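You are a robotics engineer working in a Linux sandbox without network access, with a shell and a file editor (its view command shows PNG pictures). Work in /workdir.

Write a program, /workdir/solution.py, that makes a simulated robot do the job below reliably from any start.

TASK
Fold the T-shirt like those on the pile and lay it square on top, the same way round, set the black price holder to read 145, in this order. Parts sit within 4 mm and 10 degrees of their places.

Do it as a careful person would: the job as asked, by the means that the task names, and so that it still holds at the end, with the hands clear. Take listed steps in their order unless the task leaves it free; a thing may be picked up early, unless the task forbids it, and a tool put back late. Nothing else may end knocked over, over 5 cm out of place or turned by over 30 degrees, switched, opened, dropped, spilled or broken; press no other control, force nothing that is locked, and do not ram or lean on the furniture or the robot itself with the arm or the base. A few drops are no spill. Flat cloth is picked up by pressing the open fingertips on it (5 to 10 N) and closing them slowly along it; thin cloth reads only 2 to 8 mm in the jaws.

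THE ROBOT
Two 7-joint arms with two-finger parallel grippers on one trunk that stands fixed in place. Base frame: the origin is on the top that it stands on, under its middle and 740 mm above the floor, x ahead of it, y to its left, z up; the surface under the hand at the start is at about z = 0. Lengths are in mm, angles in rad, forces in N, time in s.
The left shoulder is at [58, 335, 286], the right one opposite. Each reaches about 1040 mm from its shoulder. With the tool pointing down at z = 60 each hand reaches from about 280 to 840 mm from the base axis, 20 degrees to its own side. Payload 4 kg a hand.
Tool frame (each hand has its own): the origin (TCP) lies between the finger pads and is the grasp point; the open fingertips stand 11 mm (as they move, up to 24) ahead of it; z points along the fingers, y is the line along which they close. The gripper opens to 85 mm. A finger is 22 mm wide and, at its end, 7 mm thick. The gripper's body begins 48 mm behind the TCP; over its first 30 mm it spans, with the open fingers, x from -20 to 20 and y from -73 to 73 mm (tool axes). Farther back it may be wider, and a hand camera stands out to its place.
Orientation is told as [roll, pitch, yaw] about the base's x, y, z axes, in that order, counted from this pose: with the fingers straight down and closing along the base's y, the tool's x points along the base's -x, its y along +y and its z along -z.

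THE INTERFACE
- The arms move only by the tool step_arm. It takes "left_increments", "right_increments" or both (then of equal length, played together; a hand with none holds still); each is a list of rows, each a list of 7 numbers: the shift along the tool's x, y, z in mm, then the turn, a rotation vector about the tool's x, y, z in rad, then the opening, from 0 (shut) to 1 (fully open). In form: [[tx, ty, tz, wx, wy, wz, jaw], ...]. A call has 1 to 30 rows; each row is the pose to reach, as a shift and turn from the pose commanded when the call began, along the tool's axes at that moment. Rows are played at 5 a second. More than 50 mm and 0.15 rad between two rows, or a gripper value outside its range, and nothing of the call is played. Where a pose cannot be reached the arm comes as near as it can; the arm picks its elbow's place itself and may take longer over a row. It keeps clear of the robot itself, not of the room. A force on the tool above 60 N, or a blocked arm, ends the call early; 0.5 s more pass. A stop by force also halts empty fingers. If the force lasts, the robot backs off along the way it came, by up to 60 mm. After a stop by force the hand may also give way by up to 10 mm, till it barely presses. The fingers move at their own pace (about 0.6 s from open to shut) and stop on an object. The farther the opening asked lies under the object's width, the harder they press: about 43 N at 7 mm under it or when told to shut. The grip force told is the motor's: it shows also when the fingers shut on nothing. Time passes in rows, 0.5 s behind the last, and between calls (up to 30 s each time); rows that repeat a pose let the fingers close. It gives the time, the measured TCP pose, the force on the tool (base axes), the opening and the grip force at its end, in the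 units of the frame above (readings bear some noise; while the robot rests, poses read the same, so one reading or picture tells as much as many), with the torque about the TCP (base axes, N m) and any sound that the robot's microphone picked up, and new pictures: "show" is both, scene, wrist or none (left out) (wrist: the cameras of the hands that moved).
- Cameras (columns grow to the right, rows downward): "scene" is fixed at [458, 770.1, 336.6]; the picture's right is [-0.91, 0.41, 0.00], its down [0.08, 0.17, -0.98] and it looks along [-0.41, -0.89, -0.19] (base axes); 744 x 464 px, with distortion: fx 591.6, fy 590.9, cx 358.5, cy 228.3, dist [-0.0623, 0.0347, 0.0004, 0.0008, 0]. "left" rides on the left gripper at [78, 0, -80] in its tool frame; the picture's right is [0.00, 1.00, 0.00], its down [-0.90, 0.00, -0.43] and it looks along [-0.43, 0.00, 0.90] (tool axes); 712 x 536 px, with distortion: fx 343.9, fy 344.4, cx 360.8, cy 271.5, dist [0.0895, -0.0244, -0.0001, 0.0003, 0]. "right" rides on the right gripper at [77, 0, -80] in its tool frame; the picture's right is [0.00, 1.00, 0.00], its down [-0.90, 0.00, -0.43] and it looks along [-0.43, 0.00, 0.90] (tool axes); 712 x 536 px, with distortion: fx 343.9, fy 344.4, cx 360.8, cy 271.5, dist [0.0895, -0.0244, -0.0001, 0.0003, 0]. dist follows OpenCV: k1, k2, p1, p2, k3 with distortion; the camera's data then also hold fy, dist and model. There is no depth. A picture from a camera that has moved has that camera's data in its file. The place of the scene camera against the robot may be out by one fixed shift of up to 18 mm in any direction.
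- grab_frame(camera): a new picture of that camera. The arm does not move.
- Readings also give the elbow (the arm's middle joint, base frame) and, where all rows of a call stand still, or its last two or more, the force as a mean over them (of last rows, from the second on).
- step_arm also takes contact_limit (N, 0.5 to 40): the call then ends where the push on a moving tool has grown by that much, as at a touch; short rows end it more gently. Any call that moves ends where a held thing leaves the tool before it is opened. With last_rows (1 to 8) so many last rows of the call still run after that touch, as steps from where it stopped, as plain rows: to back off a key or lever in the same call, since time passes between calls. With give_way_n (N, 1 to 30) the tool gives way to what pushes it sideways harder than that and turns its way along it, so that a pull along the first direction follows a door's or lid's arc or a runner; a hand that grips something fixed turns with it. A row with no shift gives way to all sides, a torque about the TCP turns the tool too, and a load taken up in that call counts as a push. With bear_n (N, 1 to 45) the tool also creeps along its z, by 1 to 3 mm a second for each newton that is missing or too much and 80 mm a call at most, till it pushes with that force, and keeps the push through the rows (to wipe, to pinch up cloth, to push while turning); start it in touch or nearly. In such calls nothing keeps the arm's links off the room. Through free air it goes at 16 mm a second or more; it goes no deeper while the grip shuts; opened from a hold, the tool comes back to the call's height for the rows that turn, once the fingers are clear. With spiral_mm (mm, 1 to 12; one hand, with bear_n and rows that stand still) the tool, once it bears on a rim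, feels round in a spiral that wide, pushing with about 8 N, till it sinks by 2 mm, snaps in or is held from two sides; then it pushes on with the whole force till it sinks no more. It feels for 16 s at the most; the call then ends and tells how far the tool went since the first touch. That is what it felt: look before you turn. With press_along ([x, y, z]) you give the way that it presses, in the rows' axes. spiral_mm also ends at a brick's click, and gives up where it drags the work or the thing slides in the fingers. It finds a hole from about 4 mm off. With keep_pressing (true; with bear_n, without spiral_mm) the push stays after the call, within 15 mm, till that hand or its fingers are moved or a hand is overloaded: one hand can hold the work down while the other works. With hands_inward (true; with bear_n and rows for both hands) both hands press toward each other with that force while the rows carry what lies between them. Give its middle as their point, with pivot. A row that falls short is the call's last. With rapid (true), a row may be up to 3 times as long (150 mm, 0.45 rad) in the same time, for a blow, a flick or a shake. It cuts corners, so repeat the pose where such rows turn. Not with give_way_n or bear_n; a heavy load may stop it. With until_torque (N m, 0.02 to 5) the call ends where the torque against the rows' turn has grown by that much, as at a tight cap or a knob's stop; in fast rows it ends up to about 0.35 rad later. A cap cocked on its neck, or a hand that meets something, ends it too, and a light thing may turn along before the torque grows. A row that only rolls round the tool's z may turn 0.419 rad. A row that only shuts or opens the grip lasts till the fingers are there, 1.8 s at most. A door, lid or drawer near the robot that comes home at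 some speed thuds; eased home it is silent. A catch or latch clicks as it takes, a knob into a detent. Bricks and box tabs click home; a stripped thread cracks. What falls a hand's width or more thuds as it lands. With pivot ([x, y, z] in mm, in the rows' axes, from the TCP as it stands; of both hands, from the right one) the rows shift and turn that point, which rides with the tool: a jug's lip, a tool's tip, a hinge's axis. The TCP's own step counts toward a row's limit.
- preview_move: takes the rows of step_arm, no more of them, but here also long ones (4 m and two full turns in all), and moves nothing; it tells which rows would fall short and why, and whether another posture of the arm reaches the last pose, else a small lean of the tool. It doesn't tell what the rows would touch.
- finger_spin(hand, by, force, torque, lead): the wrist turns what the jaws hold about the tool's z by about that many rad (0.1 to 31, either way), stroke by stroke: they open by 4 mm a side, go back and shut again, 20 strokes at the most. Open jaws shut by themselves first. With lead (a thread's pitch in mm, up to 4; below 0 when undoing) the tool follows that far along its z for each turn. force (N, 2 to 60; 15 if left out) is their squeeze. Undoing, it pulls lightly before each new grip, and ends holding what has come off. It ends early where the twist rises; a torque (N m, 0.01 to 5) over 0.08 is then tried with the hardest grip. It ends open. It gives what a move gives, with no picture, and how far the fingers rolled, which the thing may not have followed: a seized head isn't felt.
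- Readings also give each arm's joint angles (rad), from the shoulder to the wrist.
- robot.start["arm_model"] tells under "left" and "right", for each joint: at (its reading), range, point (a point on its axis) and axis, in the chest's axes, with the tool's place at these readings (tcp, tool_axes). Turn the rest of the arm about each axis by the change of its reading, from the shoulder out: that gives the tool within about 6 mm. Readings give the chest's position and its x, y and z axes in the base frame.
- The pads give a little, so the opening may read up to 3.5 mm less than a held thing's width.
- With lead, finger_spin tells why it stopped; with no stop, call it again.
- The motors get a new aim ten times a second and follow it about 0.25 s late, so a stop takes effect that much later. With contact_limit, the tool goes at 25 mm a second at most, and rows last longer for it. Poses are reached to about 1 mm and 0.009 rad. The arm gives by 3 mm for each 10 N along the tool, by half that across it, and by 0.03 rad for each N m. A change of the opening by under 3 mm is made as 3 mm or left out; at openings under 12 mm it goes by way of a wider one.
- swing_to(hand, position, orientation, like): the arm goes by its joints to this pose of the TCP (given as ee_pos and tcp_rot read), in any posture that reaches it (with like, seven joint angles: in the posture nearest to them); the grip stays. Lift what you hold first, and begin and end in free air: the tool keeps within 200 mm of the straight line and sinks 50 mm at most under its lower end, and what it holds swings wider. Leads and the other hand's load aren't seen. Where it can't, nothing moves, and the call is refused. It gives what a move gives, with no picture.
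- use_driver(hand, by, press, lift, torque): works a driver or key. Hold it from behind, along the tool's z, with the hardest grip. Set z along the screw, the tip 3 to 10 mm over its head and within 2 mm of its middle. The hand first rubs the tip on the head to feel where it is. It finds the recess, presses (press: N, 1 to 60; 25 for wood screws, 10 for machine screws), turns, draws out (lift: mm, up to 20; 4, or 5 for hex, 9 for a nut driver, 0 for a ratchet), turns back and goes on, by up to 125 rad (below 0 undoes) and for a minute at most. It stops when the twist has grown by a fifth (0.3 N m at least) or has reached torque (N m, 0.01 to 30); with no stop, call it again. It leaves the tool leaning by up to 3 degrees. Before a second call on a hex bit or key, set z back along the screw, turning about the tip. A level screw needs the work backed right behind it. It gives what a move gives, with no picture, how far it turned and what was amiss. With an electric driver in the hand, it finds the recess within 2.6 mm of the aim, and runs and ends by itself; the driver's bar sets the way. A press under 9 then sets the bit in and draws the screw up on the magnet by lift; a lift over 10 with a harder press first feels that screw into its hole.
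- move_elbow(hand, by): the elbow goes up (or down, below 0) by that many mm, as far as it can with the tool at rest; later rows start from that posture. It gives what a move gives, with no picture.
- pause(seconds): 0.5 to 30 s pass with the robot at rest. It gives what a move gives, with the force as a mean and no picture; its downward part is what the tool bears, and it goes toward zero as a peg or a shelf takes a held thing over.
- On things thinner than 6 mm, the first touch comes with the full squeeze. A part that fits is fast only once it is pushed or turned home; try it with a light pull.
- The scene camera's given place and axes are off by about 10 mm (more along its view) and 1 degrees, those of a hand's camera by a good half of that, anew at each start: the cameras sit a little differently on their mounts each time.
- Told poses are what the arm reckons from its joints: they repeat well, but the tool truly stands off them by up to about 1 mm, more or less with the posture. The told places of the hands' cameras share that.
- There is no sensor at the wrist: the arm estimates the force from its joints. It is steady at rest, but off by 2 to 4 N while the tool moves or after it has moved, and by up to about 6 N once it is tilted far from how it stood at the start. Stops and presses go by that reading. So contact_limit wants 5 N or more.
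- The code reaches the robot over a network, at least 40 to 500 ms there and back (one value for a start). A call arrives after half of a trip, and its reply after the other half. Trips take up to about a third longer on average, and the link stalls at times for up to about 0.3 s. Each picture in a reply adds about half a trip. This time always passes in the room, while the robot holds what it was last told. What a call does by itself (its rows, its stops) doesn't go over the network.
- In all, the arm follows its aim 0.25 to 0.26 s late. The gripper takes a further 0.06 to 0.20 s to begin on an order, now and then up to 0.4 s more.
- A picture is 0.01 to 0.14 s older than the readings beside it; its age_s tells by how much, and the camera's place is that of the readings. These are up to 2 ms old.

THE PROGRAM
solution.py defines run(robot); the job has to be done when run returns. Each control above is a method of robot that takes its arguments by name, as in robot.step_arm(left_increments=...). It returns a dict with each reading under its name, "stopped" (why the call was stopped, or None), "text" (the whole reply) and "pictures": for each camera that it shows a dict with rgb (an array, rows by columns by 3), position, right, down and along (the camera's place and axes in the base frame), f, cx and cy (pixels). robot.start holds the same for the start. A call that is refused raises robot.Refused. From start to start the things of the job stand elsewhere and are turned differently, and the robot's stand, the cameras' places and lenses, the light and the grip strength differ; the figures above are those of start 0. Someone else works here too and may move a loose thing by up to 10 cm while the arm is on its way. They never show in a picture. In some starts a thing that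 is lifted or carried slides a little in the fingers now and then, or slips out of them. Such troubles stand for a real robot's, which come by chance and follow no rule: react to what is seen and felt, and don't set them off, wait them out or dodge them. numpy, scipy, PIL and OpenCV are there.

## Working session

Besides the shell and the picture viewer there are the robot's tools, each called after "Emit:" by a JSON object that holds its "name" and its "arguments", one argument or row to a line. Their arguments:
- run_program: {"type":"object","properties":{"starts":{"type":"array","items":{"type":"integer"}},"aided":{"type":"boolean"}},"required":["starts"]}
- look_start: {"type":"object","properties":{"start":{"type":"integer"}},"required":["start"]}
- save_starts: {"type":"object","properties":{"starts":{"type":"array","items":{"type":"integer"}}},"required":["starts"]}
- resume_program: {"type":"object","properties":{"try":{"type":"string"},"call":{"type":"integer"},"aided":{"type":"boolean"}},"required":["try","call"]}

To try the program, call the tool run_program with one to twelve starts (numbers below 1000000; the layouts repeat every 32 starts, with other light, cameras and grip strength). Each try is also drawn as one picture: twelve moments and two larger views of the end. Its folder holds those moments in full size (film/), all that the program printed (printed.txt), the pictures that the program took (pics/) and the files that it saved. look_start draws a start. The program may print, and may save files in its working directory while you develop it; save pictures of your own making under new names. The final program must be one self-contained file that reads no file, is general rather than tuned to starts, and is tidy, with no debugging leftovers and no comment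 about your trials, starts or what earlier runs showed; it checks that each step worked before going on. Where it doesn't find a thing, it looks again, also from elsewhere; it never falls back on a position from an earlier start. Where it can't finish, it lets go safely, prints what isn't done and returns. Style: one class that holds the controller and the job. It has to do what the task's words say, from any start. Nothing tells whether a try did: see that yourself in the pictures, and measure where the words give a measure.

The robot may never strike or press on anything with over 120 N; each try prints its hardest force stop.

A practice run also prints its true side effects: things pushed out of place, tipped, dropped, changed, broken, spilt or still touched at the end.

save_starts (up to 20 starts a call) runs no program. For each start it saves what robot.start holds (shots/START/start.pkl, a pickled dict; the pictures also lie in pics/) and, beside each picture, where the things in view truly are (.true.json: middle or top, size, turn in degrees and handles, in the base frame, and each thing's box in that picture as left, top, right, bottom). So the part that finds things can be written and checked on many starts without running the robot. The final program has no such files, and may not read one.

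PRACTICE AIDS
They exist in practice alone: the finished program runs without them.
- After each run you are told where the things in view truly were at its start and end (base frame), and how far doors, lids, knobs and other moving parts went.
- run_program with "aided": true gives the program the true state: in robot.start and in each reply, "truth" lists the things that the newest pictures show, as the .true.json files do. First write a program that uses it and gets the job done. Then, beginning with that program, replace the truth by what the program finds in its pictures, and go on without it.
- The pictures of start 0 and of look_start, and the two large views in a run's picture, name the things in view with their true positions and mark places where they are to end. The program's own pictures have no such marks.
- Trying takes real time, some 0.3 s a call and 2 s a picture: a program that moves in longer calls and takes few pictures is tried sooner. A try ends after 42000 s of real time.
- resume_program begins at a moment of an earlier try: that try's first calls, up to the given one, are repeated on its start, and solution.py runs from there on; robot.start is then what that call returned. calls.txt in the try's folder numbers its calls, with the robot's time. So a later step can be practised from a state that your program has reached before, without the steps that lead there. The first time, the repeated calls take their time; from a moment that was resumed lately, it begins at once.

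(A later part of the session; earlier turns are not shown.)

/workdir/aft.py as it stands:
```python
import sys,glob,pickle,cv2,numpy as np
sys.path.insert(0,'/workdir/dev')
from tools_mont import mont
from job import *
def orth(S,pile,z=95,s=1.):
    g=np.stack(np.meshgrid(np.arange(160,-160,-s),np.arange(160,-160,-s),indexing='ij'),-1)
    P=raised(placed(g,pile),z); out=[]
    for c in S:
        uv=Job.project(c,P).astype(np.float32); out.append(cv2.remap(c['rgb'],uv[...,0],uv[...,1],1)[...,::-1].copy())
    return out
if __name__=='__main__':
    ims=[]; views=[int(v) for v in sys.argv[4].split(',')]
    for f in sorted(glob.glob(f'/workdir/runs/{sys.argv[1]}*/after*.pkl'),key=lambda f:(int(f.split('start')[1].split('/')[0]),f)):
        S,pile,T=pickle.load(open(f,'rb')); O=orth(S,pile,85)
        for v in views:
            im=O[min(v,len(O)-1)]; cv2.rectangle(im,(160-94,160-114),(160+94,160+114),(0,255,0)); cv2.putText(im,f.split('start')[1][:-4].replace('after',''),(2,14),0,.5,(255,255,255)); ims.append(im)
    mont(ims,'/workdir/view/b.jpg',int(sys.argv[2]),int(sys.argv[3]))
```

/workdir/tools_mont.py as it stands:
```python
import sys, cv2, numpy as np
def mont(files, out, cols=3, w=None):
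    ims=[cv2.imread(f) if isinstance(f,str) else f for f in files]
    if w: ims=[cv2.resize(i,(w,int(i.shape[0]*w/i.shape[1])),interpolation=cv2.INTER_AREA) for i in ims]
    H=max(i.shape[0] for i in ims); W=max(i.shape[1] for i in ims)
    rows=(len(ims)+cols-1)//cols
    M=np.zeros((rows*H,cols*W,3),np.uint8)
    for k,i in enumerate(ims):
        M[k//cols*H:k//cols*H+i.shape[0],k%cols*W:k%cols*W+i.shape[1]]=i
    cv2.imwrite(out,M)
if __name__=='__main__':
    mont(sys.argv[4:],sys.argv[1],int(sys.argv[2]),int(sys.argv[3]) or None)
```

```bash
cd /workdir && cat dev/truth056.txt | head -5 && cat > dev/truth057.txt <<'EOF'
{448:((215,-550,-103),(313,-598)),451:((143,-536,-112),(236,-572)),453:((375,84,64),(282,127)),462:((365,71,107),(251,57)),466:((323,132,78),(212,155)),468:((337,92,63),(246,151)),470:((359,130,116),(265,72)),471:((355,92,84),(244,81)),473:((290,98,74),(192,123)),474:((374,99,107),(274,66)),475:((356,95,100),(254,57)),477:((386,81,74),(288,90))}
EOF
cd dev && (nohup python3 t67.py 057 > /tmp/t67_057.txt 2>&1 &) ; cd ..; sed -n 1195,1592p solution.py
```

```text
{417:((328,86,56),(234,139)),418:((289,84,112),(186,53)),420:((297,65,78),(197,93)),422:((334,128,63),(239,167)),423:((355,95,101),(254,85)),424:((358,62,76),(249,99)),
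426:((301,140,79),(207,165)),427:((378,68,99),(276,40)),429:((328,106,88),(221,95)),431:((348,78,105),(252,28)),432:((363,115,101),(263,93)),437:((123,-544,-101),(216,-569))}
        """The y, near the given one, at which the flat shirt keeps clearest of the other things."""
        sleeves = list(itertools.product((380, 420), (-235, 235)))
        outline = np.concatenate([np.linspace(a, b, 6) for a, b in zip(SHIRT, SHIRT[1:])] + [sleeves])
        options = y + np.arange(-120, 121, 5)
        points = outline * [self.ahead, 1] + np.c_[np.full(len(options), self.hem_x), options][:, None]
        gaps = np.min([(abs(local(points, np.array(box[:3]))) - box[3:5]).max(-1) for box in self.boxes.values()], 0)
        return options[(np.exp(-gaps / 20).sum(1) + abs(options - y) / 100).argmin()]

    # ------------------------------------------------------------------ the price

    def tints(self, shots, z):
        """Maps of the plane at height z: how much bluer and how much lighter it is than the table (logarithms)."""
        maps = []
        for shot in shots:
            view = self.sample(shot, raised(GRID, z))
            if len(self.wood(view)):
                maps.append(np.log((view + 8) / np.median(self.wood(view) + 8, 0)))
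        red, green, blue = np.moveaxis(median_of(maps, [0, 0, 9]), -1, 0)
        return blue - red, green

    def find_holder(self, shots, where=True):
        """The rough place of the holder: a colourless bar on the warm colours of the table and boards."""
        bluer = self.tints(shots, 14.0)[0]
        grey, wood = (np.clip(1 - abs(bluer - tint) / 0.4, 0, 1) for tint in (0.45, 0))
        score, angle = self.rectangles(grey * self.off_robot(), wood, 78, 25)
        best = np.unravel_index((score * where).argmax(), score.shape)
        return np.r_[GRID[best], 31, angle[best], 0, 0]

    def on_holder(self, points):
        return (abs(local(points, self.holder[[0, 1, 3]])) < [85, 26]).all(-1)

    def find_board(self, shots):
        """The place of the dark wooden board near the holder that the tiles stand on."""
        bluer, lighter = self.tints(shots, 5.0)
        wood = abs(bluer) < 0.25
        dark = np.clip((blurred(lighter * wood, 60) / (blurred(wood, 60) + 1e-3) - lighter) / 0.15 - 0.5, 0, 1)
        score, angle = self.rectangles(np.where(wood, dark, 0.5), np.where(wood, 1 - dark, 0.5), 85, 100)
        score -= np.maximum(np.linalg.norm(GRID - self.holder[:2], axis=-1), 130) / 500
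        best = np.unravel_index(score.argmax(), score.shape)
        places = [np.r_[GRID[best], BOARD_TOP, angle[best] + turn, 0, 0] for turn in ALL_ROUND / 2]
        return self.best_fit(shots, ring(85, 100, -2), places, [18, 18, 0.5, 0.12, 0.001, 0.001])[0]

    def find_tiles(self, shots, near):
        """Places of standing tiles, upright and leaning: outlines at the height of their tops that all pictures show alike."""
        steps, angles, top = np.arange(-140, 140, 1.0), np.arange(0, np.pi, 0.13), near[2] + TILE_HEIGHT
        grid = np.stack(np.meshgrid(near[0] + steps, near[1] + steps, indexing="ij"), -1)
        slopes = np.array([np.gradient(blurred(np.log(self.sample(shot, raised(grid, top)) + 12), 0.8), axis=(0, 1))
                           for shot in shots])
        seen, scores = np.isfinite(slopes).all((1, 4)).sum(0), []
        for angle in angles:
            total = 0
            for way, hx, hy, y, weight in ((angle + np.pi / 2, 0.5, 15, 3, 1.0), (angle, 0.5, 2, 18, 0.5)):
                step = np.nan_to_num(np.linalg.norm(np.tensordot(heading(way), slopes, (0, 1)), axis=-1))
                step = ((step / (step + 0.08)).sum(0) / (seen + 1)).astype(np.float32)
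                sides = [cv2.filter2D(step, -1, self.bar(way + np.pi / 2, hy, hx, 1.0, side)) for side in (y, -y)]
                total += weight * np.minimum(*sides)
            scores.append(total)
        score, angle = np.max(scores, 0), angles[np.argmax(scores, 0)]
        places = []
        for _ in range(len(PRICE) + 3):
            best = np.unravel_index(score.argmax(), score.shape)
            plumb = self.fit_edges(shots, TILE, np.r_[grid[best], top, angle[best], 0, 0], [2, 2, 0.5, 0.05, 0.001, 0.001])[0]
            places += [plumb, self.fit_edges(shots, TILE, plumb, [1, 1, 0.5, 0.02, 0.001, 0.15])[0]]
            score[np.linalg.norm(grid - grid[best], axis=-1) < 25] = -9
        return places

    def find_fallen(self, shots):
        """Rough places of dropped tiles, the likeliest first: patches of their size that are unlike wood in colour."""
        unlike = np.clip(abs(self.tints(shots, 12.0)[0]) / 0.2 - 0.5, 0, 1)
        wide, thin = (np.array(self.rectangles(unlike * self.off_robot(), 1 - unlike, 29, half, 6)) for half in (18, 6))
        score, angle = np.where(wide[0] > thin[0], wide, thin)
        way, off = (self.holder[:2] + self.board[:2]) / 2 - self.spot[:2], GRID - self.spot[:2]
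        share = np.clip(off @ way / (way @ way), 0, 1)
        astray = np.linalg.norm(off - share[..., None] * way, axis=-1) - 60 - 110 * share
        score -= np.maximum(astray, 0) / 300 + 9 * self.on_holder(GRID)
        places = []
        for _ in range(4):
            best = np.unravel_index(score.argmax(), score.shape)
            places.append(np.r_[GRID[best], 12, angle[best], 0, 0])
            score[np.linalg.norm(GRID - GRID[best], axis=-1) < 35] = -9
        return places

    def faces(self, shots, place):
        """The front of a tile in each picture that shows it well: 1 on the tile's colour, less on ink."""
        x, z = np.meshgrid(np.arange(-15, 15, 0.5), np.arange(-3, -40, -0.5))
        turn, faces = frames(place), []
        for shot in shots:
            grey = self.sample(shot, place[:3] + np.stack([x, 0 * x - 3, z], -1) @ turn.T).sum(-1) + 10
            if unit(shot["position"] - place[:3]) @ turn[:, 1] < -0.3 and np.isfinite(grey).all():
                faces.append(np.minimum(grey / np.percentile(grey, 70), 1).astype(np.float32))
        return faces

    @staticmethod
    def likeness(face, digit):
        """How well (up to 1) a tile's front shows this digit, upright."""
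        if face.std() < 0.06:
            return 0.0
        ink = cv2.polylines(np.zeros((252, 192), np.uint8), [4 * (np.array(STROKES[digit], np.int32) - [6, 0])], False, 255, 40)
        ink = cv2.resize(ink, (48, 63), interpolation=cv2.INTER_AREA).astype(np.float32)
        return cv2.matchTemplate(np.pad(1 - face, ((5, 0), (0, 0))), ink, cv2.TM_CCOEFF_NORMED).max()

    def read(self, shots, place):
        """How surely the pictures show a digit of the price on a tile at this place, and which."""
        faces = self.faces(shots, place)
        return max((sum(self.likeness(face, digit) for face in faces) / max(len(faces), 1.1), digit) for digit in PRICE)

    def hand_for(self, point):
        return min(HANDS, key=lambda h: abs(np.linalg.norm(point[:2] - self.shoulder[h][:2]) - 430))

    def views(self, target, yaws, distance, lean=0.0):
        """Pictures of a point from several sides, by the hand that holds a tile or else suits it best."""
        hand = max(HANDS, key=lambda h: (self.holds([h]), h == self.hand_for(target)))
        self.stand_by(OTHER[hand])
        ahead = bearing(target - self.shoulder[hand])
        yaws = sorted(wrap(np.array(yaws) - ahead) + ahead, key=lambda yaw: yaw * np.sign(ahead - self.pose(hand)[3] + 1e-6))
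        return [shot for yaw in yaws for shot in self.view(hand, target, yaw, distance, lean)]

    def stand_by(self, hand):
        if np.linalg.norm(self.pose(hand)[:3] - self.rest(hand)[:3]) > 20:
            self.travel({hand: self.rest(hand)})

    def rest(self, hand):
        return np.r_[self.shoulder[hand][:2] + [330, SIDE[hand] * 150], 330, 0, 0, 0]

    def fronts(self, place):
        """Slanting pictures of the fronts of tiles that stand round this place and are turned like it."""
        front = -frames(place)[:, 1]
        return self.views(place[:3] + 85 * front - 25 * UP, bearing(front) + np.array([-1.0, 0, 1.0]), 200, -0.2)

    def locate_holder(self):
        """Finds the holder from close by: where it last stood, else near there, else anywhere on the table."""
        for reach in (0, 150, 2000):
            near = np.linalg.norm(GRID - self.holder[:2], axis=-1) < max(reach, 150)
            rough = self.find_holder(self.survey(30), near) if reach else self.holder
            shots = self.views(rough[:3], rough[3] + ALL_ROUND, 190)
            places = [rough, self.find_holder(shots, near)] if shots else [rough]
            place, fit = self.best_fit(shots, HOLDER, places, [3, 3, 2, 0.04, 0.03, 0.05])
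            if fit > 0.36:
                self.holder = self.facing(place, self.holder[3])
                return True
        return False

    @staticmethod
    def facing(place, yaw):
        """The place of a thing that is alike from both sides, turned as near to yaw as it can be."""
        turns = np.round((yaw - place[3]) / np.pi)
        return np.r_[place[:3], place[3] + turns * np.pi, place[4:] * (-1) ** turns]

    def locate_tiles(self, digits, near):
        """The places of these digits' tiles, as far as they stand upright near a place."""
        shots = self.views(near[:3] + 30 * UP, near[3] + ALL_ROUND, 270, -0.15)
        places = self.find_tiles(shots, near) if shots else []
        places = [place for place in places if not self.on_holder(place)]
        places = [self.facing(place, places[0][3] + turn) for turn in (0, np.pi) for place in places]
        found = {}
        for first in sorted(places[::len(places) // 2 or 1], key=lambda place: -self.read(shots, place)[0]):
            if not set(digits) <= set(found):
                shots += self.fronts(first)
                readings = sorted(((*self.read(shots, place), place) for place in places), key=lambda reading: reading[0])
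                found = {digit: place for sure, digit, place in readings if sure > 0.75 and digit in digits}
        return found

    def seat(self, digit, lean=0.0):
        """The place of a digit's tile when it is in the holder."""
        top = [PITCH * (PRICE.index(digit) - 1), -50 * lean, TILE_HEIGHT - SLOT_DEPTH]
        return np.r_[self.holder[:3] + frames(self.holder) @ top, self.holder[3:] + [0, 0, lean]]

    @staticmethod
    def holding(place, yaw, lean, depth=TILE_GRIP):
        """The pose of a hand that holds a tile at a place so deep under its top, with this yaw and lean against it."""
        turn = frames(place)
        return as_pose(place[:3] - depth * turn[:, 2], turn @ axes([0, 0, 0, yaw, lean, 0]), place[3] + yaw)

    def choose_holds(self, tile, seat):
        """The hands, yaws and leans with which a tile is best taken from its place to its seat."""
        options = []
        for hand, yaw, lean in itertools.product(HANDS, HALF_TURNS, np.arange(-0.6, 0.61, 0.15)):
            poses = np.array([self.holding(tile, yaw, lean), self.holding(seat, yaw, lean)])
            poses = np.r_[poses, poses + [0, 0, 70, 0, 0, 0]]
            roll = self.posture(hand, poses)[5]
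            cost = self.strain_of(hand, poses).max() + 20 * abs(lean) + abs(roll).max() + 50 * (hand != self.hand_for(tile))
            options.append((cost, hand, yaw, lean))
        return [option[1:] for option in sorted(options)[:4]]

    def missing(self):
        """The digits that the holder doesn't show in their seats, however they lean in them."""
        shots = self.fronts(self.seat(PRICE[1]))
        leans = np.linspace(-0.24, 0.24, 9)
        readings = {digit: max(self.read(shots, self.seat(digit, lean)) for lean in leans) for digit in PRICE}
        return [digit for digit, (sure, seen) in readings.items() if sure < 0.65 or seen != digit]

    @staticmethod
    def beside(pose, place, *offset):
        """The pose shifted along the axes of a thing at a place."""
        return pose + np.r_[frames(place) @ offset, 0, 0, 0]

    def take_tile(self, hand, pose, tile):
        """Grips a tile by its faces and draws it out of its stand, if it is there."""
        self.move({hand: self.beside(pose, tile, 0, 0, TILE_GRIP + 12)})
        if self.move({hand: pose}, speed=25, contact_limit=9):
            self.grip([hand], 0.0)
        if abs(self.gap(hand) - 6) > 1:
            self.grip([hand], 0.3)
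        self.move({hand: self.beside(pose, tile, 0, 0, 20)}, speed=50)
        self.move({hand: self.beside(pose, tile, 0, 0, 80)})
        return self.holds([hand])

    def sound(self, hand, pose, seat, along=0.0, aside=0.0):
        """Lowers the held tile a little off its seat till it touches. Gives how high above the seat the hand has stopped."""
        now = self.pose(hand)
        height = (now - pose)[:3] @ frames(seat)[:, 2]
        clear = min(height + SLOT_DEPTH + 4, 3 * SLOT_DEPTH)
        self.move({hand: self.beside(now, seat, 0, 0, clear - height)}, {hand: self.beside(pose, seat, along, aside, clear)},
                  speed=60)
        self.move({hand: self.beside(pose, seat, along, aside, -7)}, speed=20, contact_limit=7)
        return (self.pose(hand) - pose)[:3] @ frames(seat)[:, 2]

    def put_tile(self, hand, pose, seat):
        """Sets the held tile into a slot and lets go, or else keeps it.

        The tile may have slid in the fingers, so where the hand stops high it sounds the rim, then round the slot.
        """
        self.move({hand: self.beside(pose, seat, 0, 0, 80)})
        height = self.sound(hand, pose, seat) if self.holds([hand]) else -99
        seated = abs(height) < 5
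        if 5 <= height < 40:
            rim = self.sound(hand, pose, seat, 0, 7)
            seated = any(self.holds([hand]) and 10 < rim - self.sound(hand, pose, seat, *offset) < SLOT_DEPTH + 5
                         for offset in SOUNDINGS)
        if seated:
            self.grip([hand], self.gap(hand) / 85 + 0.1)
        self.move({hand: self.beside(self.pose(hand), seat, 0, 0, 70)}, speed=80)
        return seated

    def insert(self, tile, digit):
        """Takes a tile from its place to its seat; finds the holder anew where the seat isn't felt."""
        tile = np.r_[tile[:3], self.holder[3] + wrap(tile[3] - self.holder[3]), tile[4:]]
        for hand, yaw, lean in self.choose_holds(tile, self.seat(digit)):
            pose = self.holding(tile, yaw, lean)
            if self.travel({hand: np.r_[self.beside(pose, tile, 0, 0, 70), 0.3]}):
                break
        else:
            return False
        self.take_tile(hand, pose, tile)
        for _ in range(3):
            if self.holds([hand]) and self.put_tile(hand, self.holding(self.seat(digit), yaw, lean), self.seat(digit)):
                return True
            if not self.holds([hand]) or not self.locate_holder():
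                break
        if self.holds([hand]):
            self.put_tile(hand, pose, tile)
        return False

    def shift_tile(self, hand, start, end, width, play):
        """Takes a tile by two sides that far apart with the hand at one pose, and sets it down with the hand at another.

        Either pose is given up where the hand touches on the way down.
        """
        lift, opening = np.r_[UP, 0, 0, 0], (width + play) / 85
        self.travel({hand: np.r_[start + 90 * lift, opening]})
        self.move({hand: start + 30 * lift})
        if not self.move({hand: start}, speed=20, contact_limit=5):
            self.move({hand: self.pose(hand) + 2 * lift})
        self.grip([hand], max(width - 10, 0) / 85)
        if abs(self.gap(hand) - width) < 1:
            self.move({hand: start + 110 * lift}, speed=80)
            self.travel({hand: end + 110 * lift})
            self.move({hand: end + 30 * lift})
            self.move({hand: end}, speed=15, contact_limit=5)
        held = abs(self.gap(hand) - width) < 1
        self.grip([hand], opening)
        self.move({hand: self.pose(hand) + 80 * lift}, speed=80)
        return held

    def easiest(self, hand, tracks):
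        """Of lists of poses, the one that strains and rolls the arm least."""
        return min(np.array(tracks), key=lambda way: self.strain_of(hand, way).max() + abs(self.posture(hand, way)[5]).max())

    def fetch(self, tile, goal):
        """Lays a fallen tile down at another place. Tries one grip after another, as things beside it may stop a finger."""
        hand = self.hand_for(tile)
        self.stand_by(OTHER[hand])
        for along, turn, width in ((0, 0, 36), (0, np.pi / 2, 58), (24, 0, 36), (-24, 0, 36)):
            tracks = [[self.beside(self.holding(tile, a + turn, 0, 12), tile, along, 0, 0),
                       self.beside(self.holding(goal, b + turn, 0, 3), goal, along * np.cos(a - b), 0, 0)]
                      for a in HALF_TURNS for b in HALF_TURNS]
            if self.shift_tile(hand, *self.easiest(hand, tracks), width, 8):
                return True
        return False

    def stand_up(self, tile, digits):
        """Takes a fallen tile to the empty lane and turns it end over end till it stands upright. Gives its place."""
        hand = self.hand_for(self.spot)
        ahead = bearing(self.spot - self.shoulder[hand])
        rolls = [[np.r_[self.spot, ahead + off, lean, 0] for lean in (0.96, 0.96 - np.pi / 2)] for off in (1.9, -1.9)]
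        start, end = self.easiest(hand, rolls)
        if not self.fetch(tile, np.r_[self.spot + 6 * UP, start[3], 0, 0]):
            return {}
        self.stand_by(OTHER[hand])
        for lying in (True, False, True, False):
            heights, offset = ((3.5, TILE_HEIGHT / 2 - 10), [9, 0, 4]) if lying else ((TILE_HEIGHT / 2, 0), [-8, 0, 4])
            poses = [pose + np.r_[z * UP + axes(pose) @ offset, 0, 0, 0] for pose, z in zip((start, end), heights)]
            if not self.shift_tile(hand, *poses, 36, 36):
                break
            tiles = lying and self.locate_tiles(digits, np.r_[self.spot, ahead])
            if tiles:
                return tiles
        return {}

    def lay_flat(self, tile):
        """Takes a tile that rests on its long edge to the lane and sets it down aslant, so that it settles on a face."""
        hand = self.hand_for(tile)
        self.stand_by(OTHER[hand])
        goals = [np.r_[self.spot + 31 * UP, tile[3] + turn, 0, 0.6] for turn in ALL_ROUND - np.pi]
        tracks = [[self.holding(place, yaw, 0, 20) for place in (tile, goal)] for yaw in HALF_TURNS for goal in goals]
        self.shift_tile(hand, *self.easiest(hand, tracks), 6, 24)

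    def recover(self, shots, digits):
        """Looks for a dropped tile and brings it a step nearer to standing upright. Gives its place once it stands."""
        roughs = self.find_fallen(shots)
        for rough in roughs:
            close = self.views(rough[:3], rough[3] + ALL_ROUND, 190)
            places = [rough + [0, 0, 20 * abs(pitch), 0, pitch, 0] for pitch in (0, -0.3, 0.3, -0.7, 0.7)]
            tile, fit = self.best_fit(close, ring(29, 18, 0), places, [4, 4, 4, 0.1, 0.15, 0.15])
            if fit > 0.57 and not self.on_holder(tile):
                return self.stand_up(tile, digits)
            places = [rough + [0, 0, 27, turn, 0, 0] for turn in ALL_ROUND / 2]
            tile, fit = self.best_fit(close, upright(29, 26), places, [7, 7, 3, 0.3, 0.01, 0.01])
            if fit > 0.57 and not self.on_holder(tile):
                self.lay_flat(tile)
                return {}
        return next(filter(None, (self.locate_tiles(digits, rough * [1, 1, 0, 1, 0, 0]) for rough in roughs[:2])), {})

    def set_price(self):
        """Puts the tiles into the holder one by one, looking anew before each, till it reads the price."""
        self.boxes["pile"] = (*self.boxes["pile"][:5], PILE_TOP + 50)
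        del self.boxes["board"], self.boxes["holder"]
        missing, failures = list(PRICE), 0
        while failures < 9 and self.locate_holder():
            tiles = missing and self.locate_tiles(missing, self.board)
            if not tiles:
                missing = self.missing()
                if not missing:
                    return True
                shots = self.survey(6 * failures)
                self.board = self.find_board(shots)
                tiles = self.locate_tiles(missing, self.board) or self.recover(shots, missing)
            if tiles and len(missing) == len(PRICE):
                self.holder = self.facing(self.holder, next(iter(tiles.values()))[3])
            digit = min(tiles, key=lambda d: np.linalg.norm(tiles[d][:2] - self.holder[:2]), default=None)
            if digit and self.insert(tiles[digit], digit):
                missing.remove(digit)
            else:
                failures += 1
        return False

    # ------------------------------------------------------------------ the job

    def map_table(self, shots):
        """Notes the things to keep clear of, and chooses the lane in which the shirt is folded."""
        self.pile, fit = self.find_pile(shots)
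        self.boxes["pile"] = (*self.pile, *(FOLDED + 10), PILE_TOP + 4)
        self.holder = self.find_holder(shots)
        self.board = self.find_board(shots)
        self.boxes["holder"] = (*self.holder[[0, 1, 3]], 78, 25, 35)
        self.boxes["board"] = (*self.board[[0, 1, 3]], 75, 100, BOARD_TOP + TILE_HEIGHT + 2)
        self.ahead, self.edge = -np.sign(np.cos(self.pile[2])), self.find_edge(shots, (self.pile[1] + self.holder[1]) / 2)
        mask = self.find_shirt(shots)[0]
        if fit < 0.75 or not mask.any():
            return False
        if self.ahead > 0:
            self.hem_x = np.clip(self.edge - 410, 145, 200)
        else:
            # A pile faces the shop, so there may be a wall at the edge beyond its collars.
            self.hem_x, self.wall = min(self.edge - 50, 720), self.edge
        self.lane = self.choose_lane(GRID[mask][:, 1].mean())
        self.spot = np.array([470, self.lane, 0.0])
        return True

    def run(self):
        undone = ["the shirt is not folded onto the pile", "the holder does not read " + PRICE]
        try:
            if not any(self.map_table(self.survey(shift)) for shift in (0, 50)):
                raise LookupError("the shirt or its pile was not found")
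            for step in (self.fold_shirt, self.set_price):
                if not step():
                    break
                undone.pop(0)
        except (LookupError, self.robot.Refused) as trouble:
            print("Stopped:", trouble)
        if undone:
            print("Not done:", ", and ".join(undone))
        self.put_down()
        self.travel({h: np.r_[self.rest(h), 1.0] for h in HANDS})


def run(robot):
    Job(robot).run()
```

View /workdir/runs/057_start448/film.png

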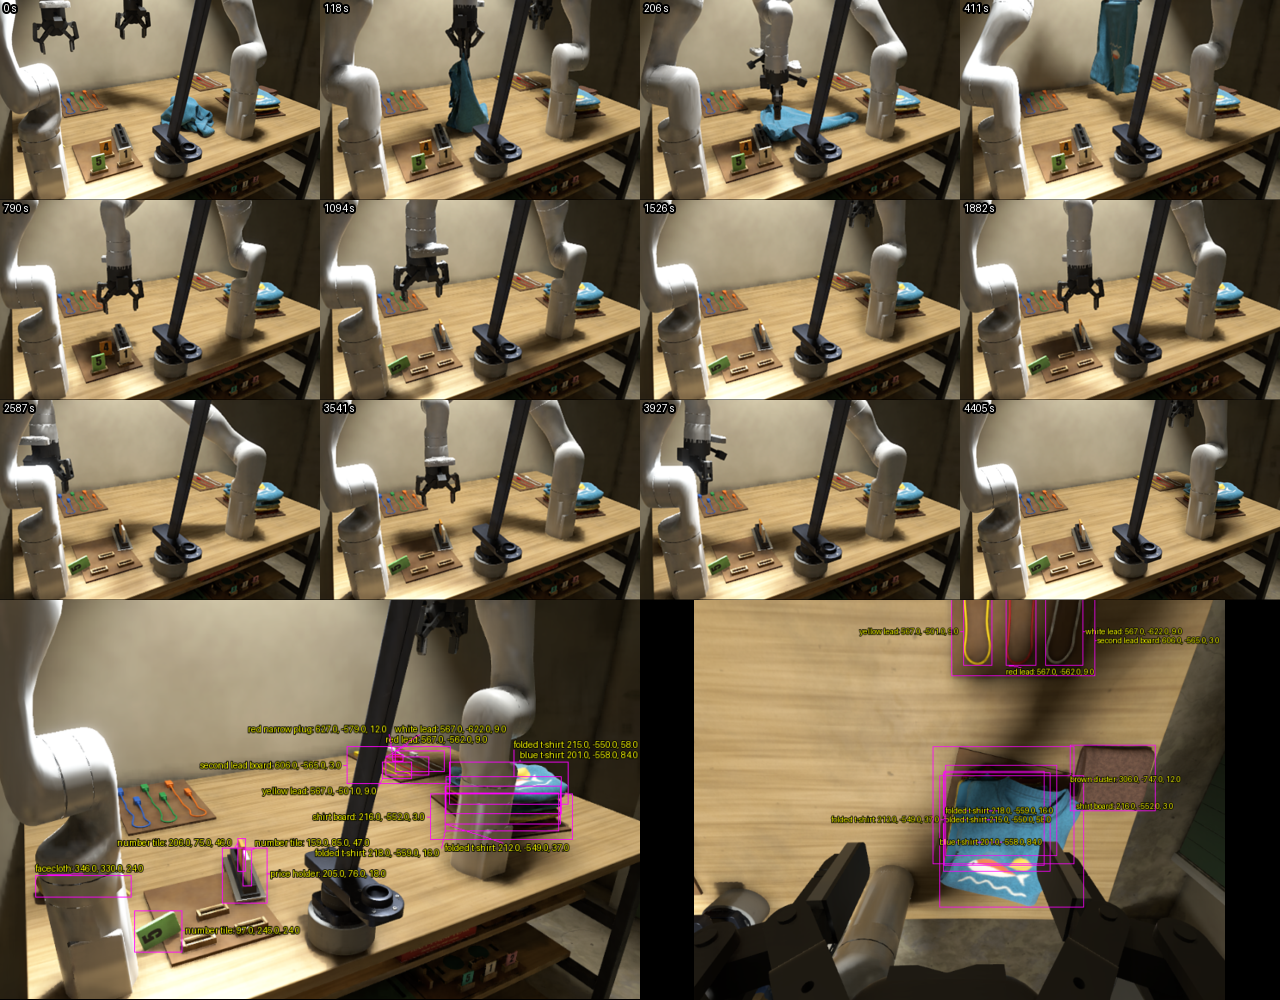

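View /workdir/runs/057_start462/film.png

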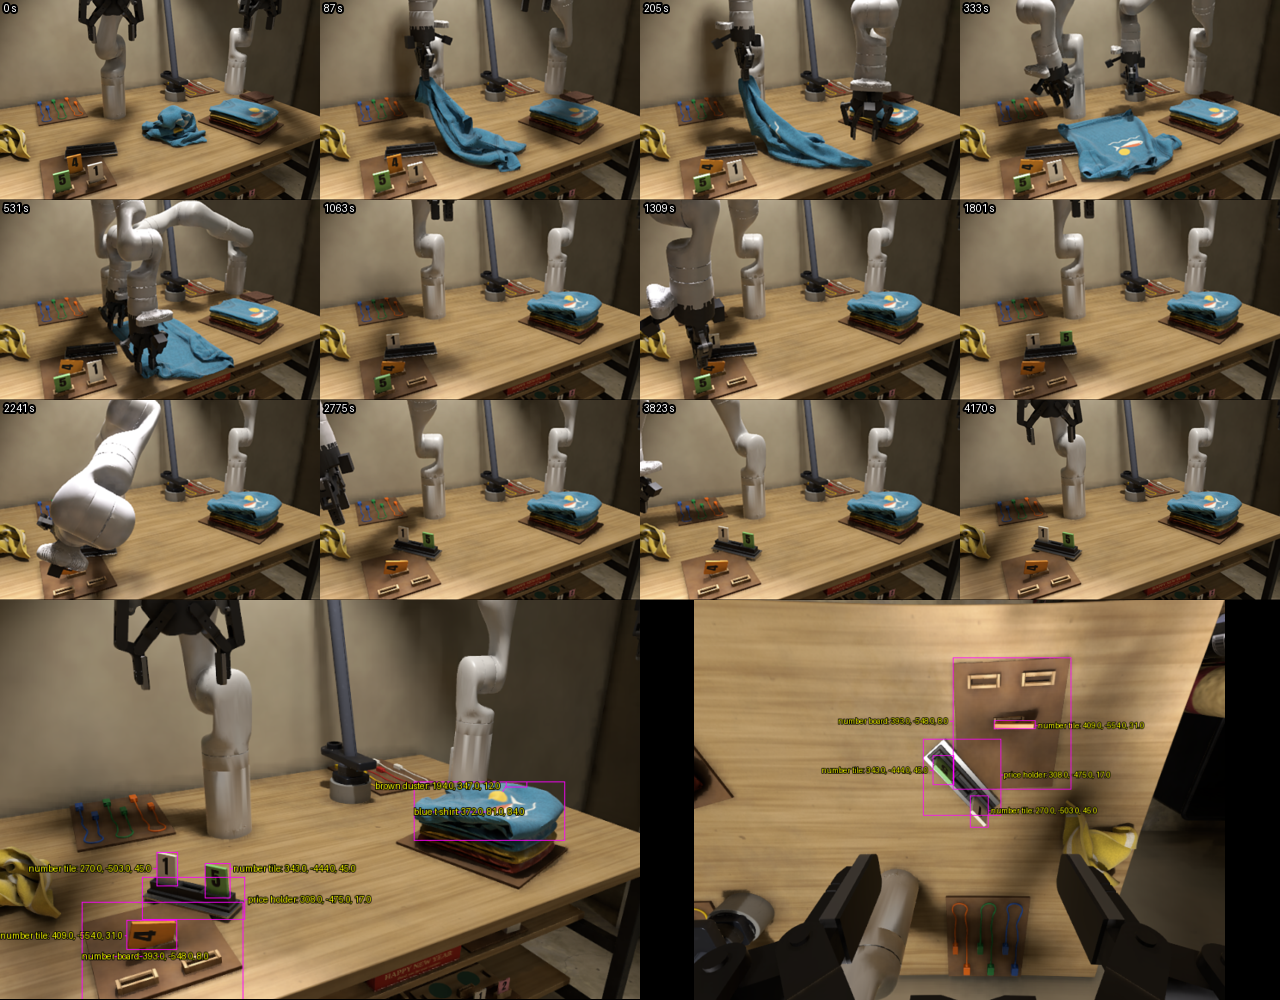

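```bash
cd /workdir && cat /tmp/t67_057.txt; ls runs/057_start448 runs/057_start448/pics | head -20; ls runs/057_start448/pics | wc -l; sed -n 380,470p runs/057_start448/calls.txt | cut -c1-200
```

```text
448 views 8 5 size [222. 182.] mid [ 0. -5.] turn -3 fill 0.97 ex 8 beyond [ 4. -4.] [-0. 10.] high 52.0 collar [112. -20.] true [106. -25.] M 0.0
451 views 8 5 size [220. 177.] mid [-6.  0.] turn 3 fill 0.97 ex 11 beyond [4. 6.] [ 6. -4.] high 54.0 collar [107.   2.] true [100.   1.] M -1.0
Traceback (most recent call last):
  File "/workdir/dev/t67.py", line 30, in <module>
    print(s,'views',len(V),len(S),'size',(2*half).round(),'mid',pl[:2].round(),'turn',round(np.degrees(pl[2])),'fill',round(fill,2),'ex',round(ex),'beyond',(pts.max(0)-FOLDED).round(),(-pts.min(0)-FOLDED).round(),'high',m[7]+55,'collar',col,'true',local(neck,b.pile).round(),'M',m.max().round())
                                                                                                                                                             ~~~~~~~^^^
ValueError: zero-size array to reduction operation maximum which has no identity
runs/057_start448:
after9.pkl
calls.txt
film
film.png
pics
printed.txt
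solution.py
state.pkl

runs/057_start448/pics:
000_left.json
000_left.png
000_right.json
000_right.png
000_scene.json
000_scene.png
004_left.json
004_left.png
005_right.json
1244
380 1052.7 s grab_frame
381 1056.0 s step_arm
382 1056.1 s grab_frame
383 1059.4 s step_arm
384 1062.0 s swing_to
385 1062.2 s grab_frame
386 1065.9 s step_arm
387 1066.0 s grab_frame
388 1074.3 s step_arm
389 1074.5 s grab_frame
390 1078.2 s step_arm
391 1078.3 s grab_frame
392 1082.0 s step_arm
393 1082.2 s grab_frame
394 1089.7 s step_arm
395 1090.5 s step_arm
396 1094.1 s swing_to
397 1094.2 s grab_frame
398 1109.8 s step_arm
399 1110.0 s grab_frame
400 1112.5 s step_arm
401 1115.1 s swing_to
402 1115.2 s grab_frame
403 1117.7 s step_arm
404 1117.8 s grab_frame
405 1122.6 s step_arm
406 1126.8 s step_arm
407 1126.9 s grab_frame
408 1130.2 s step_arm
409 1130.3 s grab_frame
410 1133.6 s step_arm
411 1133.7 s grab_frame
412 1137.5 s step_arm
413 1137.6 s grab_frame
414 1137.8 s grab_frame
415 1140.9 s step_arm
416 1141.0 s grab_frame
417 1141.2 s grab_frame
418 1144.3 s step_arm
419 1144.4 s grab_frame
420 1144.6 s grab_frame
421 1148.1 s step_arm
422 1148.2 s grab_frame
423 1148.4 s grab_frame
424 1151.1 s step_arm
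425 1151.2 s grab_frame
426 1151.4 s grab_frame
427 1173.3 s step_arm
428 1177.9 s step_arm
429 1178.0 s grab_frame
430 1184.9 s step_arm
431 1185.7 s step_arm
432 1185.8 s grab_frame
433 1190.3 s step_arm
434 1190.4 s grab_frame
435 1194.1 s step_arm
436 1196.5 s swing_to
437 1196.7 s grab_frame
438 1209.6 s step_arm
439 1209.8 s grab_frame
440 1212.3 s step_arm
441 1212.4 s grab_frame
442 1214.9 s step_arm
443 1217.2 s swing_to
444 1217.3 s grab_frame
445 1221.4 s step_arm
446 1229.4 s step_arm
447 1229.5 s grab_frame
448 1232.8 s step_arm
449 1233.0 s grab_frame
450 1236.3 s step_arm
451 1236.4 s grab_frame
452 1240.1 s step_arm
453 1240.2 s grab_frame
454 1252.1 s step_arm
455 1257.6 s step_arm
456 1257.8 s grab_frame
457 1261.1 s step_arm
458 1261.2 s grab_frame
459 1264.5 s step_arm
460 1264.6 s grab_frame
461 1269.3 s step_arm
462 1271.9 s swing_to
463 1272.0 s grab_frame
464 1280.2 s step_arm
465 1280.3 s grab_frame
466 1284.0 s step_arm
467 1284.2 s grab_frame
468 1287.5 s step_arm
469 1290.0 s swing_to
470 1290.2 s grab_frame
```

```bash
cd /workdir && sed -n 800,1010p solution.py
```

```text
    def picture(self, hand):
        return self.corrected(hand, self.snapshot(hand))

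    def view(self, hand, target, yaw, distance, lean=0.0):
        """Pictures of a point with the camera on the side yaw: one, or none where the arm can't."""
        steps = np.array([0, -0.2, 0.2, -0.4, 0.4])
        poses = np.array(list(itertools.product([0], [0], [0], wrap(yaw) + np.array([0, -2, 2]) * np.pi, lean + steps, steps)))
        poses[:, :3] = target - axes(poses) @ (CAMERA + distance * SIGHT)
        strain = self.strain_of(hand, poses)
        best = np.argmin(strain + 10 * np.hypot(poses[:, 4] - lean, poses[:, 5]) + 0.1 * abs(poses[:, 3] - self.pose(hand)[3]))
        if strain[best] > 5:
            return []
        self.travel({hand: np.r_[poses[best], not self.holds([hand])]})
        return [self.picture(hand)]

    @staticmethod
    def mounted(shot, fix):
        """The picture with its camera shifted and turned on its mount by fix."""
        frame = np.array([shot["right"], shot["down"], shot["along"]])
        right, down, along = Rotation.from_rotvec(fix[3:] / 400).as_matrix() @ frame
        return {**shot, "position": shot["position"] + fix[:3] @ frame, "right": right, "down": down, "along": along}

    @staticmethod
    def project(shot, points):
        off = np.asarray(points, float) - shot["position"]
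        depth = np.maximum(off @ shot["along"], 1e-3)
        x, y = np.clip(off @ shot["right"] / depth, -1.6, 1.6), np.clip(off @ shot["down"] / depth, -1.6, 1.6)
        k1, k2, p1, p2, k3 = shot["dist"]
        r = np.minimum(x * x + y * y, 2.0)
        gain = 1 + r * (k1 + r * (k2 + r * k3))
        return np.stack([shot["cx"] + shot["f"] * (x * gain + 2 * p1 * x * y + p2 * (r + 2 * x * x)),
                         shot["cy"] + shot["fy"] * (y * gain + p1 * (r + 2 * y * y) + 2 * p2 * x * y)], -1)

    @staticmethod
    def rays(shot, pixels):
        lens = np.array([[shot["f"], 0, shot["cx"]], [0, shot["fy"], shot["cy"]], [0, 0, 1]])
        flat = cv2.undistortPoints(np.array(pixels, float).reshape(-1, 1, 2), lens, np.array(shot["dist"], float))[:, 0]
        return flat[:, :1] * shot["right"] + flat[:, 1:] * shot["down"] + shot["along"]

    def ground(self, shot, pixels, z=0.0):
        rays = self.rays(shot, pixels)
        return shot["position"] + rays * ((z - shot["position"][2]) / rays[:, 2:])

    def sample(self, shot, points, image=None):
        """The picture's values at an array of points; nan outside of it and behind the fingers."""
        image = shot["rgb"] if image is None else image
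        u, v = np.moveaxis(self.project(shot, points).astype(np.float32), -1, 0)
        values = cv2.remap(image, u, v, cv2.INTER_LINEAR).astype(np.float32)
        aside = abs(u - shot["cx"])
        hidden = (v > 335) & (aside > 100) if shot["open"] else v > np.where(aside < 75, 295, 372)
        values[hidden | (u < 1) | (u > image.shape[1] - 2) | (v < 1) | (v > image.shape[0] - 2)] = np.nan
        return values

    def overhead(self, shots, z):
        """A map of the plane at height z, black where no picture shows it."""
        return median_of([self.sample(shot, raised(GRID, z)) for shot in shots], 0)

    def matches(self, shots, reach):
        """Pixels at which pairs of pictures show the same spot of the table's plane."""
        step, size = 1.5, 18
        middle = np.mean([shot["position"][:2] for shot in shots], 0)
        grid = raised(np.stack(np.meshgrid(*[np.arange(m - 360, m + 360, step) for m in middle], indexing="ij"), -1), 0.0)
        edge, maps, found = size + reach, [], []
        for shot in shots:
            flat = self.sample(shot, grid, np.log(blurred(shot["rgb"].mean(2), 0.7) + 12))
            seen = cv2.erode(np.isfinite(flat).astype(np.uint8), np.ones((41, 41)))
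            flat = np.nan_to_num(flat, nan=np.nanmean(flat))
            detail = blurred(flat, 0.8) - blurred(flat, 4)
            maps.append((np.tanh(detail / 0.02), np.pad(seen[edge:-edge - 1, edge:-edge - 1], (edge, edge + 1))))
        for i, j in itertools.combinations(range(len(shots)), 2):
            (first, seen), (second, also_seen) = maps[i], maps[j]
            spots, pairs = cv2.goodFeaturesToTrack(first, 120, 0.02, 14, mask=seen & also_seen, blockSize=15), []
            for x, y in [] if spots is None else spots[:, 0].astype(int):
                score = cv2.matchTemplate(second[y - edge:y + edge + 1, x - edge:x + edge + 1],
                                          first[y - size:y + size + 1, x - size:x + size + 1], cv2.TM_CCOEFF_NORMED)
                _, best, _, (u, v) = cv2.minMaxLoc(score)
                if best > 0.55 and 0 < min(u, v) and max(u, v) < 2 * reach:
                    w = score[v - 1:v + 2, u - 1:u + 2].astype(float)
                    twist = (w[0, 0] + w[2, 2] - w[0, 2] - w[2, 0]) / 4
                    curve = np.array([[w[:, 1] @ [1, -2, 1], twist], [twist, w[1] @ [1, -2, 1]]])
                    if np.linalg.eigvalsh(curve)[1] < -0.008:
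                        peak = np.array([v, u]) - reach - np.linalg.solve(curve, [w[2, 1] - w[0, 1], w[1, 2] - w[1, 0]]) / 2
                        pairs.append((grid[y, x], grid[y, x] + np.r_[peak * step, 0]))
            if pairs:
                found.append((i, j, *(self.project(shots[k], spots) for k, spots in zip((i, j), zip(*pairs)))))
        return found

    def calibrate(self, shots):
        """Finds how a hand's camera sits on its mount, from the grain of the table in several of its pictures."""
        fix = np.zeros(6)
        for reach, scales in ((24, (8, 3, 1.5)), (5, (1, 0.6))):
            matches = self.matches([self.mounted(shot, fix) for shot in shots], reach)

            def misses(trial):
                moved = [self.mounted(shot, trial) for shot in shots]
                return np.concatenate([self.ground(moved[i], a) - self.ground(moved[j], b) for i, j, a, b in matches])[:, :2]

            for scale in np.repeat(scales, 4) if matches else ():
                miss = misses(fix)
                slope = np.stack([misses(fix + step) - miss for step in np.eye(6)], -1).reshape(-1, 6)
                weighted = slope.T * np.repeat((1 + (miss ** 2).sum(1) / scale ** 2) ** -2, 2)
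                fix = fix - np.linalg.solve(weighted @ slope + 0.05 * np.eye(6), weighted @ miss.ravel() + 0.05 * fix)
        return fix

    @staticmethod
    def wood(view):
        """The table's colours in a map made from one picture."""
        return view[(abs(GRID - [320, 0]) < [220, 700]).all(-1) & (view[..., 0] > 0.9 * view[..., 2])]

    def survey(self, shift=0.0):
        """Pictures of the whole table from both hands, with which their cameras are calibrated."""
        shots = {h: [] for h in HANDS}
        for poses in zip(*SURVEY.values()):
            poses = np.add(poses, [shift, 0, shift, 0, 0, 0])
            self.travel({h: np.r_[pose, not self.holds([h])] for h, pose in zip(SURVEY, poses)})
            for hand in HANDS:
                shots[hand].append(self.snapshot(hand))
        for hand in HANDS:
            colours = np.concatenate([self.wood(self.sample(shot, raised(GRID, 0.0))) for shot in shots[hand]]) + 4
            self.gains[hand] = WOOD / np.median(colours / colours[:, 1:2], 0)
            self.mount[hand] = self.calibrate(shots[hand])
        return [self.corrected(h, shot) for h in HANDS for shot in shots[h]]

    @staticmethod
    def search(score, mean, spread, rounds=10, count=300):
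        """Maximises score, which rates rows of numbers, by drawing ever nearer round the best."""
        random = np.random.default_rng(0)
        mean, shape = np.array(mean, float), np.diag(np.array(spread, float))
        for _ in range(rounds):
            trials = mean + random.standard_normal((count, len(mean))) @ shape
            best = trials[np.argsort(-score(trials))[:count // 10]]
            mean, shape = best.mean(0), np.linalg.cholesky(0.75 * np.cov(best.T) + 0.25 * shape.T @ shape).T
        return mean, score(mean[None])[0]

    def fit_edges(self, shots, edges, place, spread):
        """The place near the given one at which a thing's edges lie best on those in the pictures, and how well."""
        counts = [max(2, int(np.linalg.norm(b - a) / 7)) for a, b in edges]
        points = np.concatenate([np.linspace(a, b, count + 2)[1:-1] for (a, b), count in zip(edges, counts)])
        along = np.repeat(unit(edges[:, 1] - edges[:, 0]), counts, 0)
        for blur, share in ((2.0, 1.0), (0.7, 0.3)):
            views, turn = [], frames(place)
            for shot in shots:
                image = blurred(np.log(blurred(shot["rgb"], 0.5) + 12), blur)
                dv, du = np.gradient(image, axis=(0, 1))
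                ends = [self.project(shot, place[:3] + end @ turn.T) for end in (points, points + along)]
                u, v = across(unit(ends[1] - ends[0])).T
                views.append((shot, blur * np.stack([du * du, 2 * du * dv, dv * dv], -1).sum(2), np.c_[u * u, u * v, v * v]))

            def score(places):
                where = places[:, None, :3] + points @ frames(places).swapaxes(1, 2)
                step = np.nan_to_num([(self.sample(shot, where, image) * way).sum(-1) for shot, image, way in views])
                step = np.sqrt(np.maximum(step, 0))
                return (step / (step + 0.12)).mean((0, 2))

            place, quality = self.search(score, place, share * np.array(spread))
        return place, quality

    def best_fit(self, shots, edges, places, spread):
        """The best of the fits from several first places."""
        fits = [self.fit_edges(shots, edges, place, spread) for place in places if shots]
        return max(fits, key=lambda fit: fit[1], default=(places[0], 0))

    @staticmethod
    def bar(angle, hx, hy, cell, y=0.0, hole=None):
        """A kernel that averages a map over a turned rectangle, or over a frame round a hole."""
        size = int(np.hypot(hx, hy + abs(y)) / cell) + 2
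        grid = cell * (np.moveaxis(np.indices((2 * size + 1,) * 2), 0, -1) - size)
        off = abs(np.stack([grid @ heading(angle), grid @ across(heading(angle)) - y], -1))
        outer, inner = (np.clip((half - off) / cell + 0.5, 0, 1).prod(-1) for half in ([hx, hy], hole or [-cell, -cell]))
        return ((outer - inner) / (outer - inner).sum()).astype(np.float32)

    def rectangles(self, inside, outside, hx, hy, rim=12):
        """For each cell of GRID, the best score and turn of a rectangle rated by two maps: in it and round it."""
        angles = np.arange(0, np.pi, 0.08)
        inside, outside, hole = inside.astype(np.float32), outside.astype(np.float32), np.array([hx, hy]) + 4
        scores = np.array([cv2.filter2D(inside, -1, self.bar(a, hx - 4, hy - 4, CELL))
                           + cv2.filter2D(outside, -1, self.bar(a, *(hole + rim), CELL, hole=list(hole))) for a in angles])
        return scores.max(0), angles[scores.argmax(0)]

    def off_robot(self):
        feet = np.array([*(s[:2] for s in self.shoulder.values()), self.boxes["foot"][:2]])
        return np.linalg.norm(GRID[:, :, None] - feet, axis=-1).min(-1) > 90

    # ------------------------------------------------------------------ seeing the shirts

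    def find_pile(self, shots, where=True):
        """The place of the pile, turned toward the collar, which lies away from the print; and how well it fits."""
        image = self.overhead(shots, PILE_TOP) * np.array(where)[..., None]
        blue, filled = is_blue(image), blue_patches(image, 5000)
        score, angle = self.rectangles(filled, -filled, *FOLDED)
        best = np.unravel_index(score.argmax(), score.shape)
        near = np.linalg.norm(GRID - GRID[best], axis=-1) < 190
        points, inside = GRID[near][::3], 2 * filled[near][::3] - 1

        def overlap(places):
            return np.array([np.clip((FOLDED - abs(local(points, p))).min(-1) / 6 + 0.5, 0, 1) @ inside for p in places])

        place = self.search(overlap, np.r_[GRID[best], angle[best]], [3, 3, 0.04], 5, 60)[0]
        within = local(GRID, place)
        if within[~blue & (abs(within) < FOLDED - 14).all(-1), 0].sum() > 0:
            place[2] += np.pi
        return np.r_[place[:2], wrap(place[2])], score[best]

    def locate_pile(self):
        """Looks at the pile from close by, and notes where it lies now."""
        shots = self.views(np.r_[self.pile[:2], PILE_TOP], self.pile[2] + ALL_ROUND[1:], 330, -0.25)
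        pile, fit = self.find_pile(shots, np.linalg.norm(GRID - self.pile[:2], axis=-1) < 250) if shots else (None, 0)
        if fit > 0.8:
            self.pile = np.r_[pile[:2], self.pile[2] + wrap(2 * (pile[2] - self.pile[2])) / 2]
            self.boxes["pile"] = (*self.pile, *(FOLDED + 10), PILE_TOP + 4)
```

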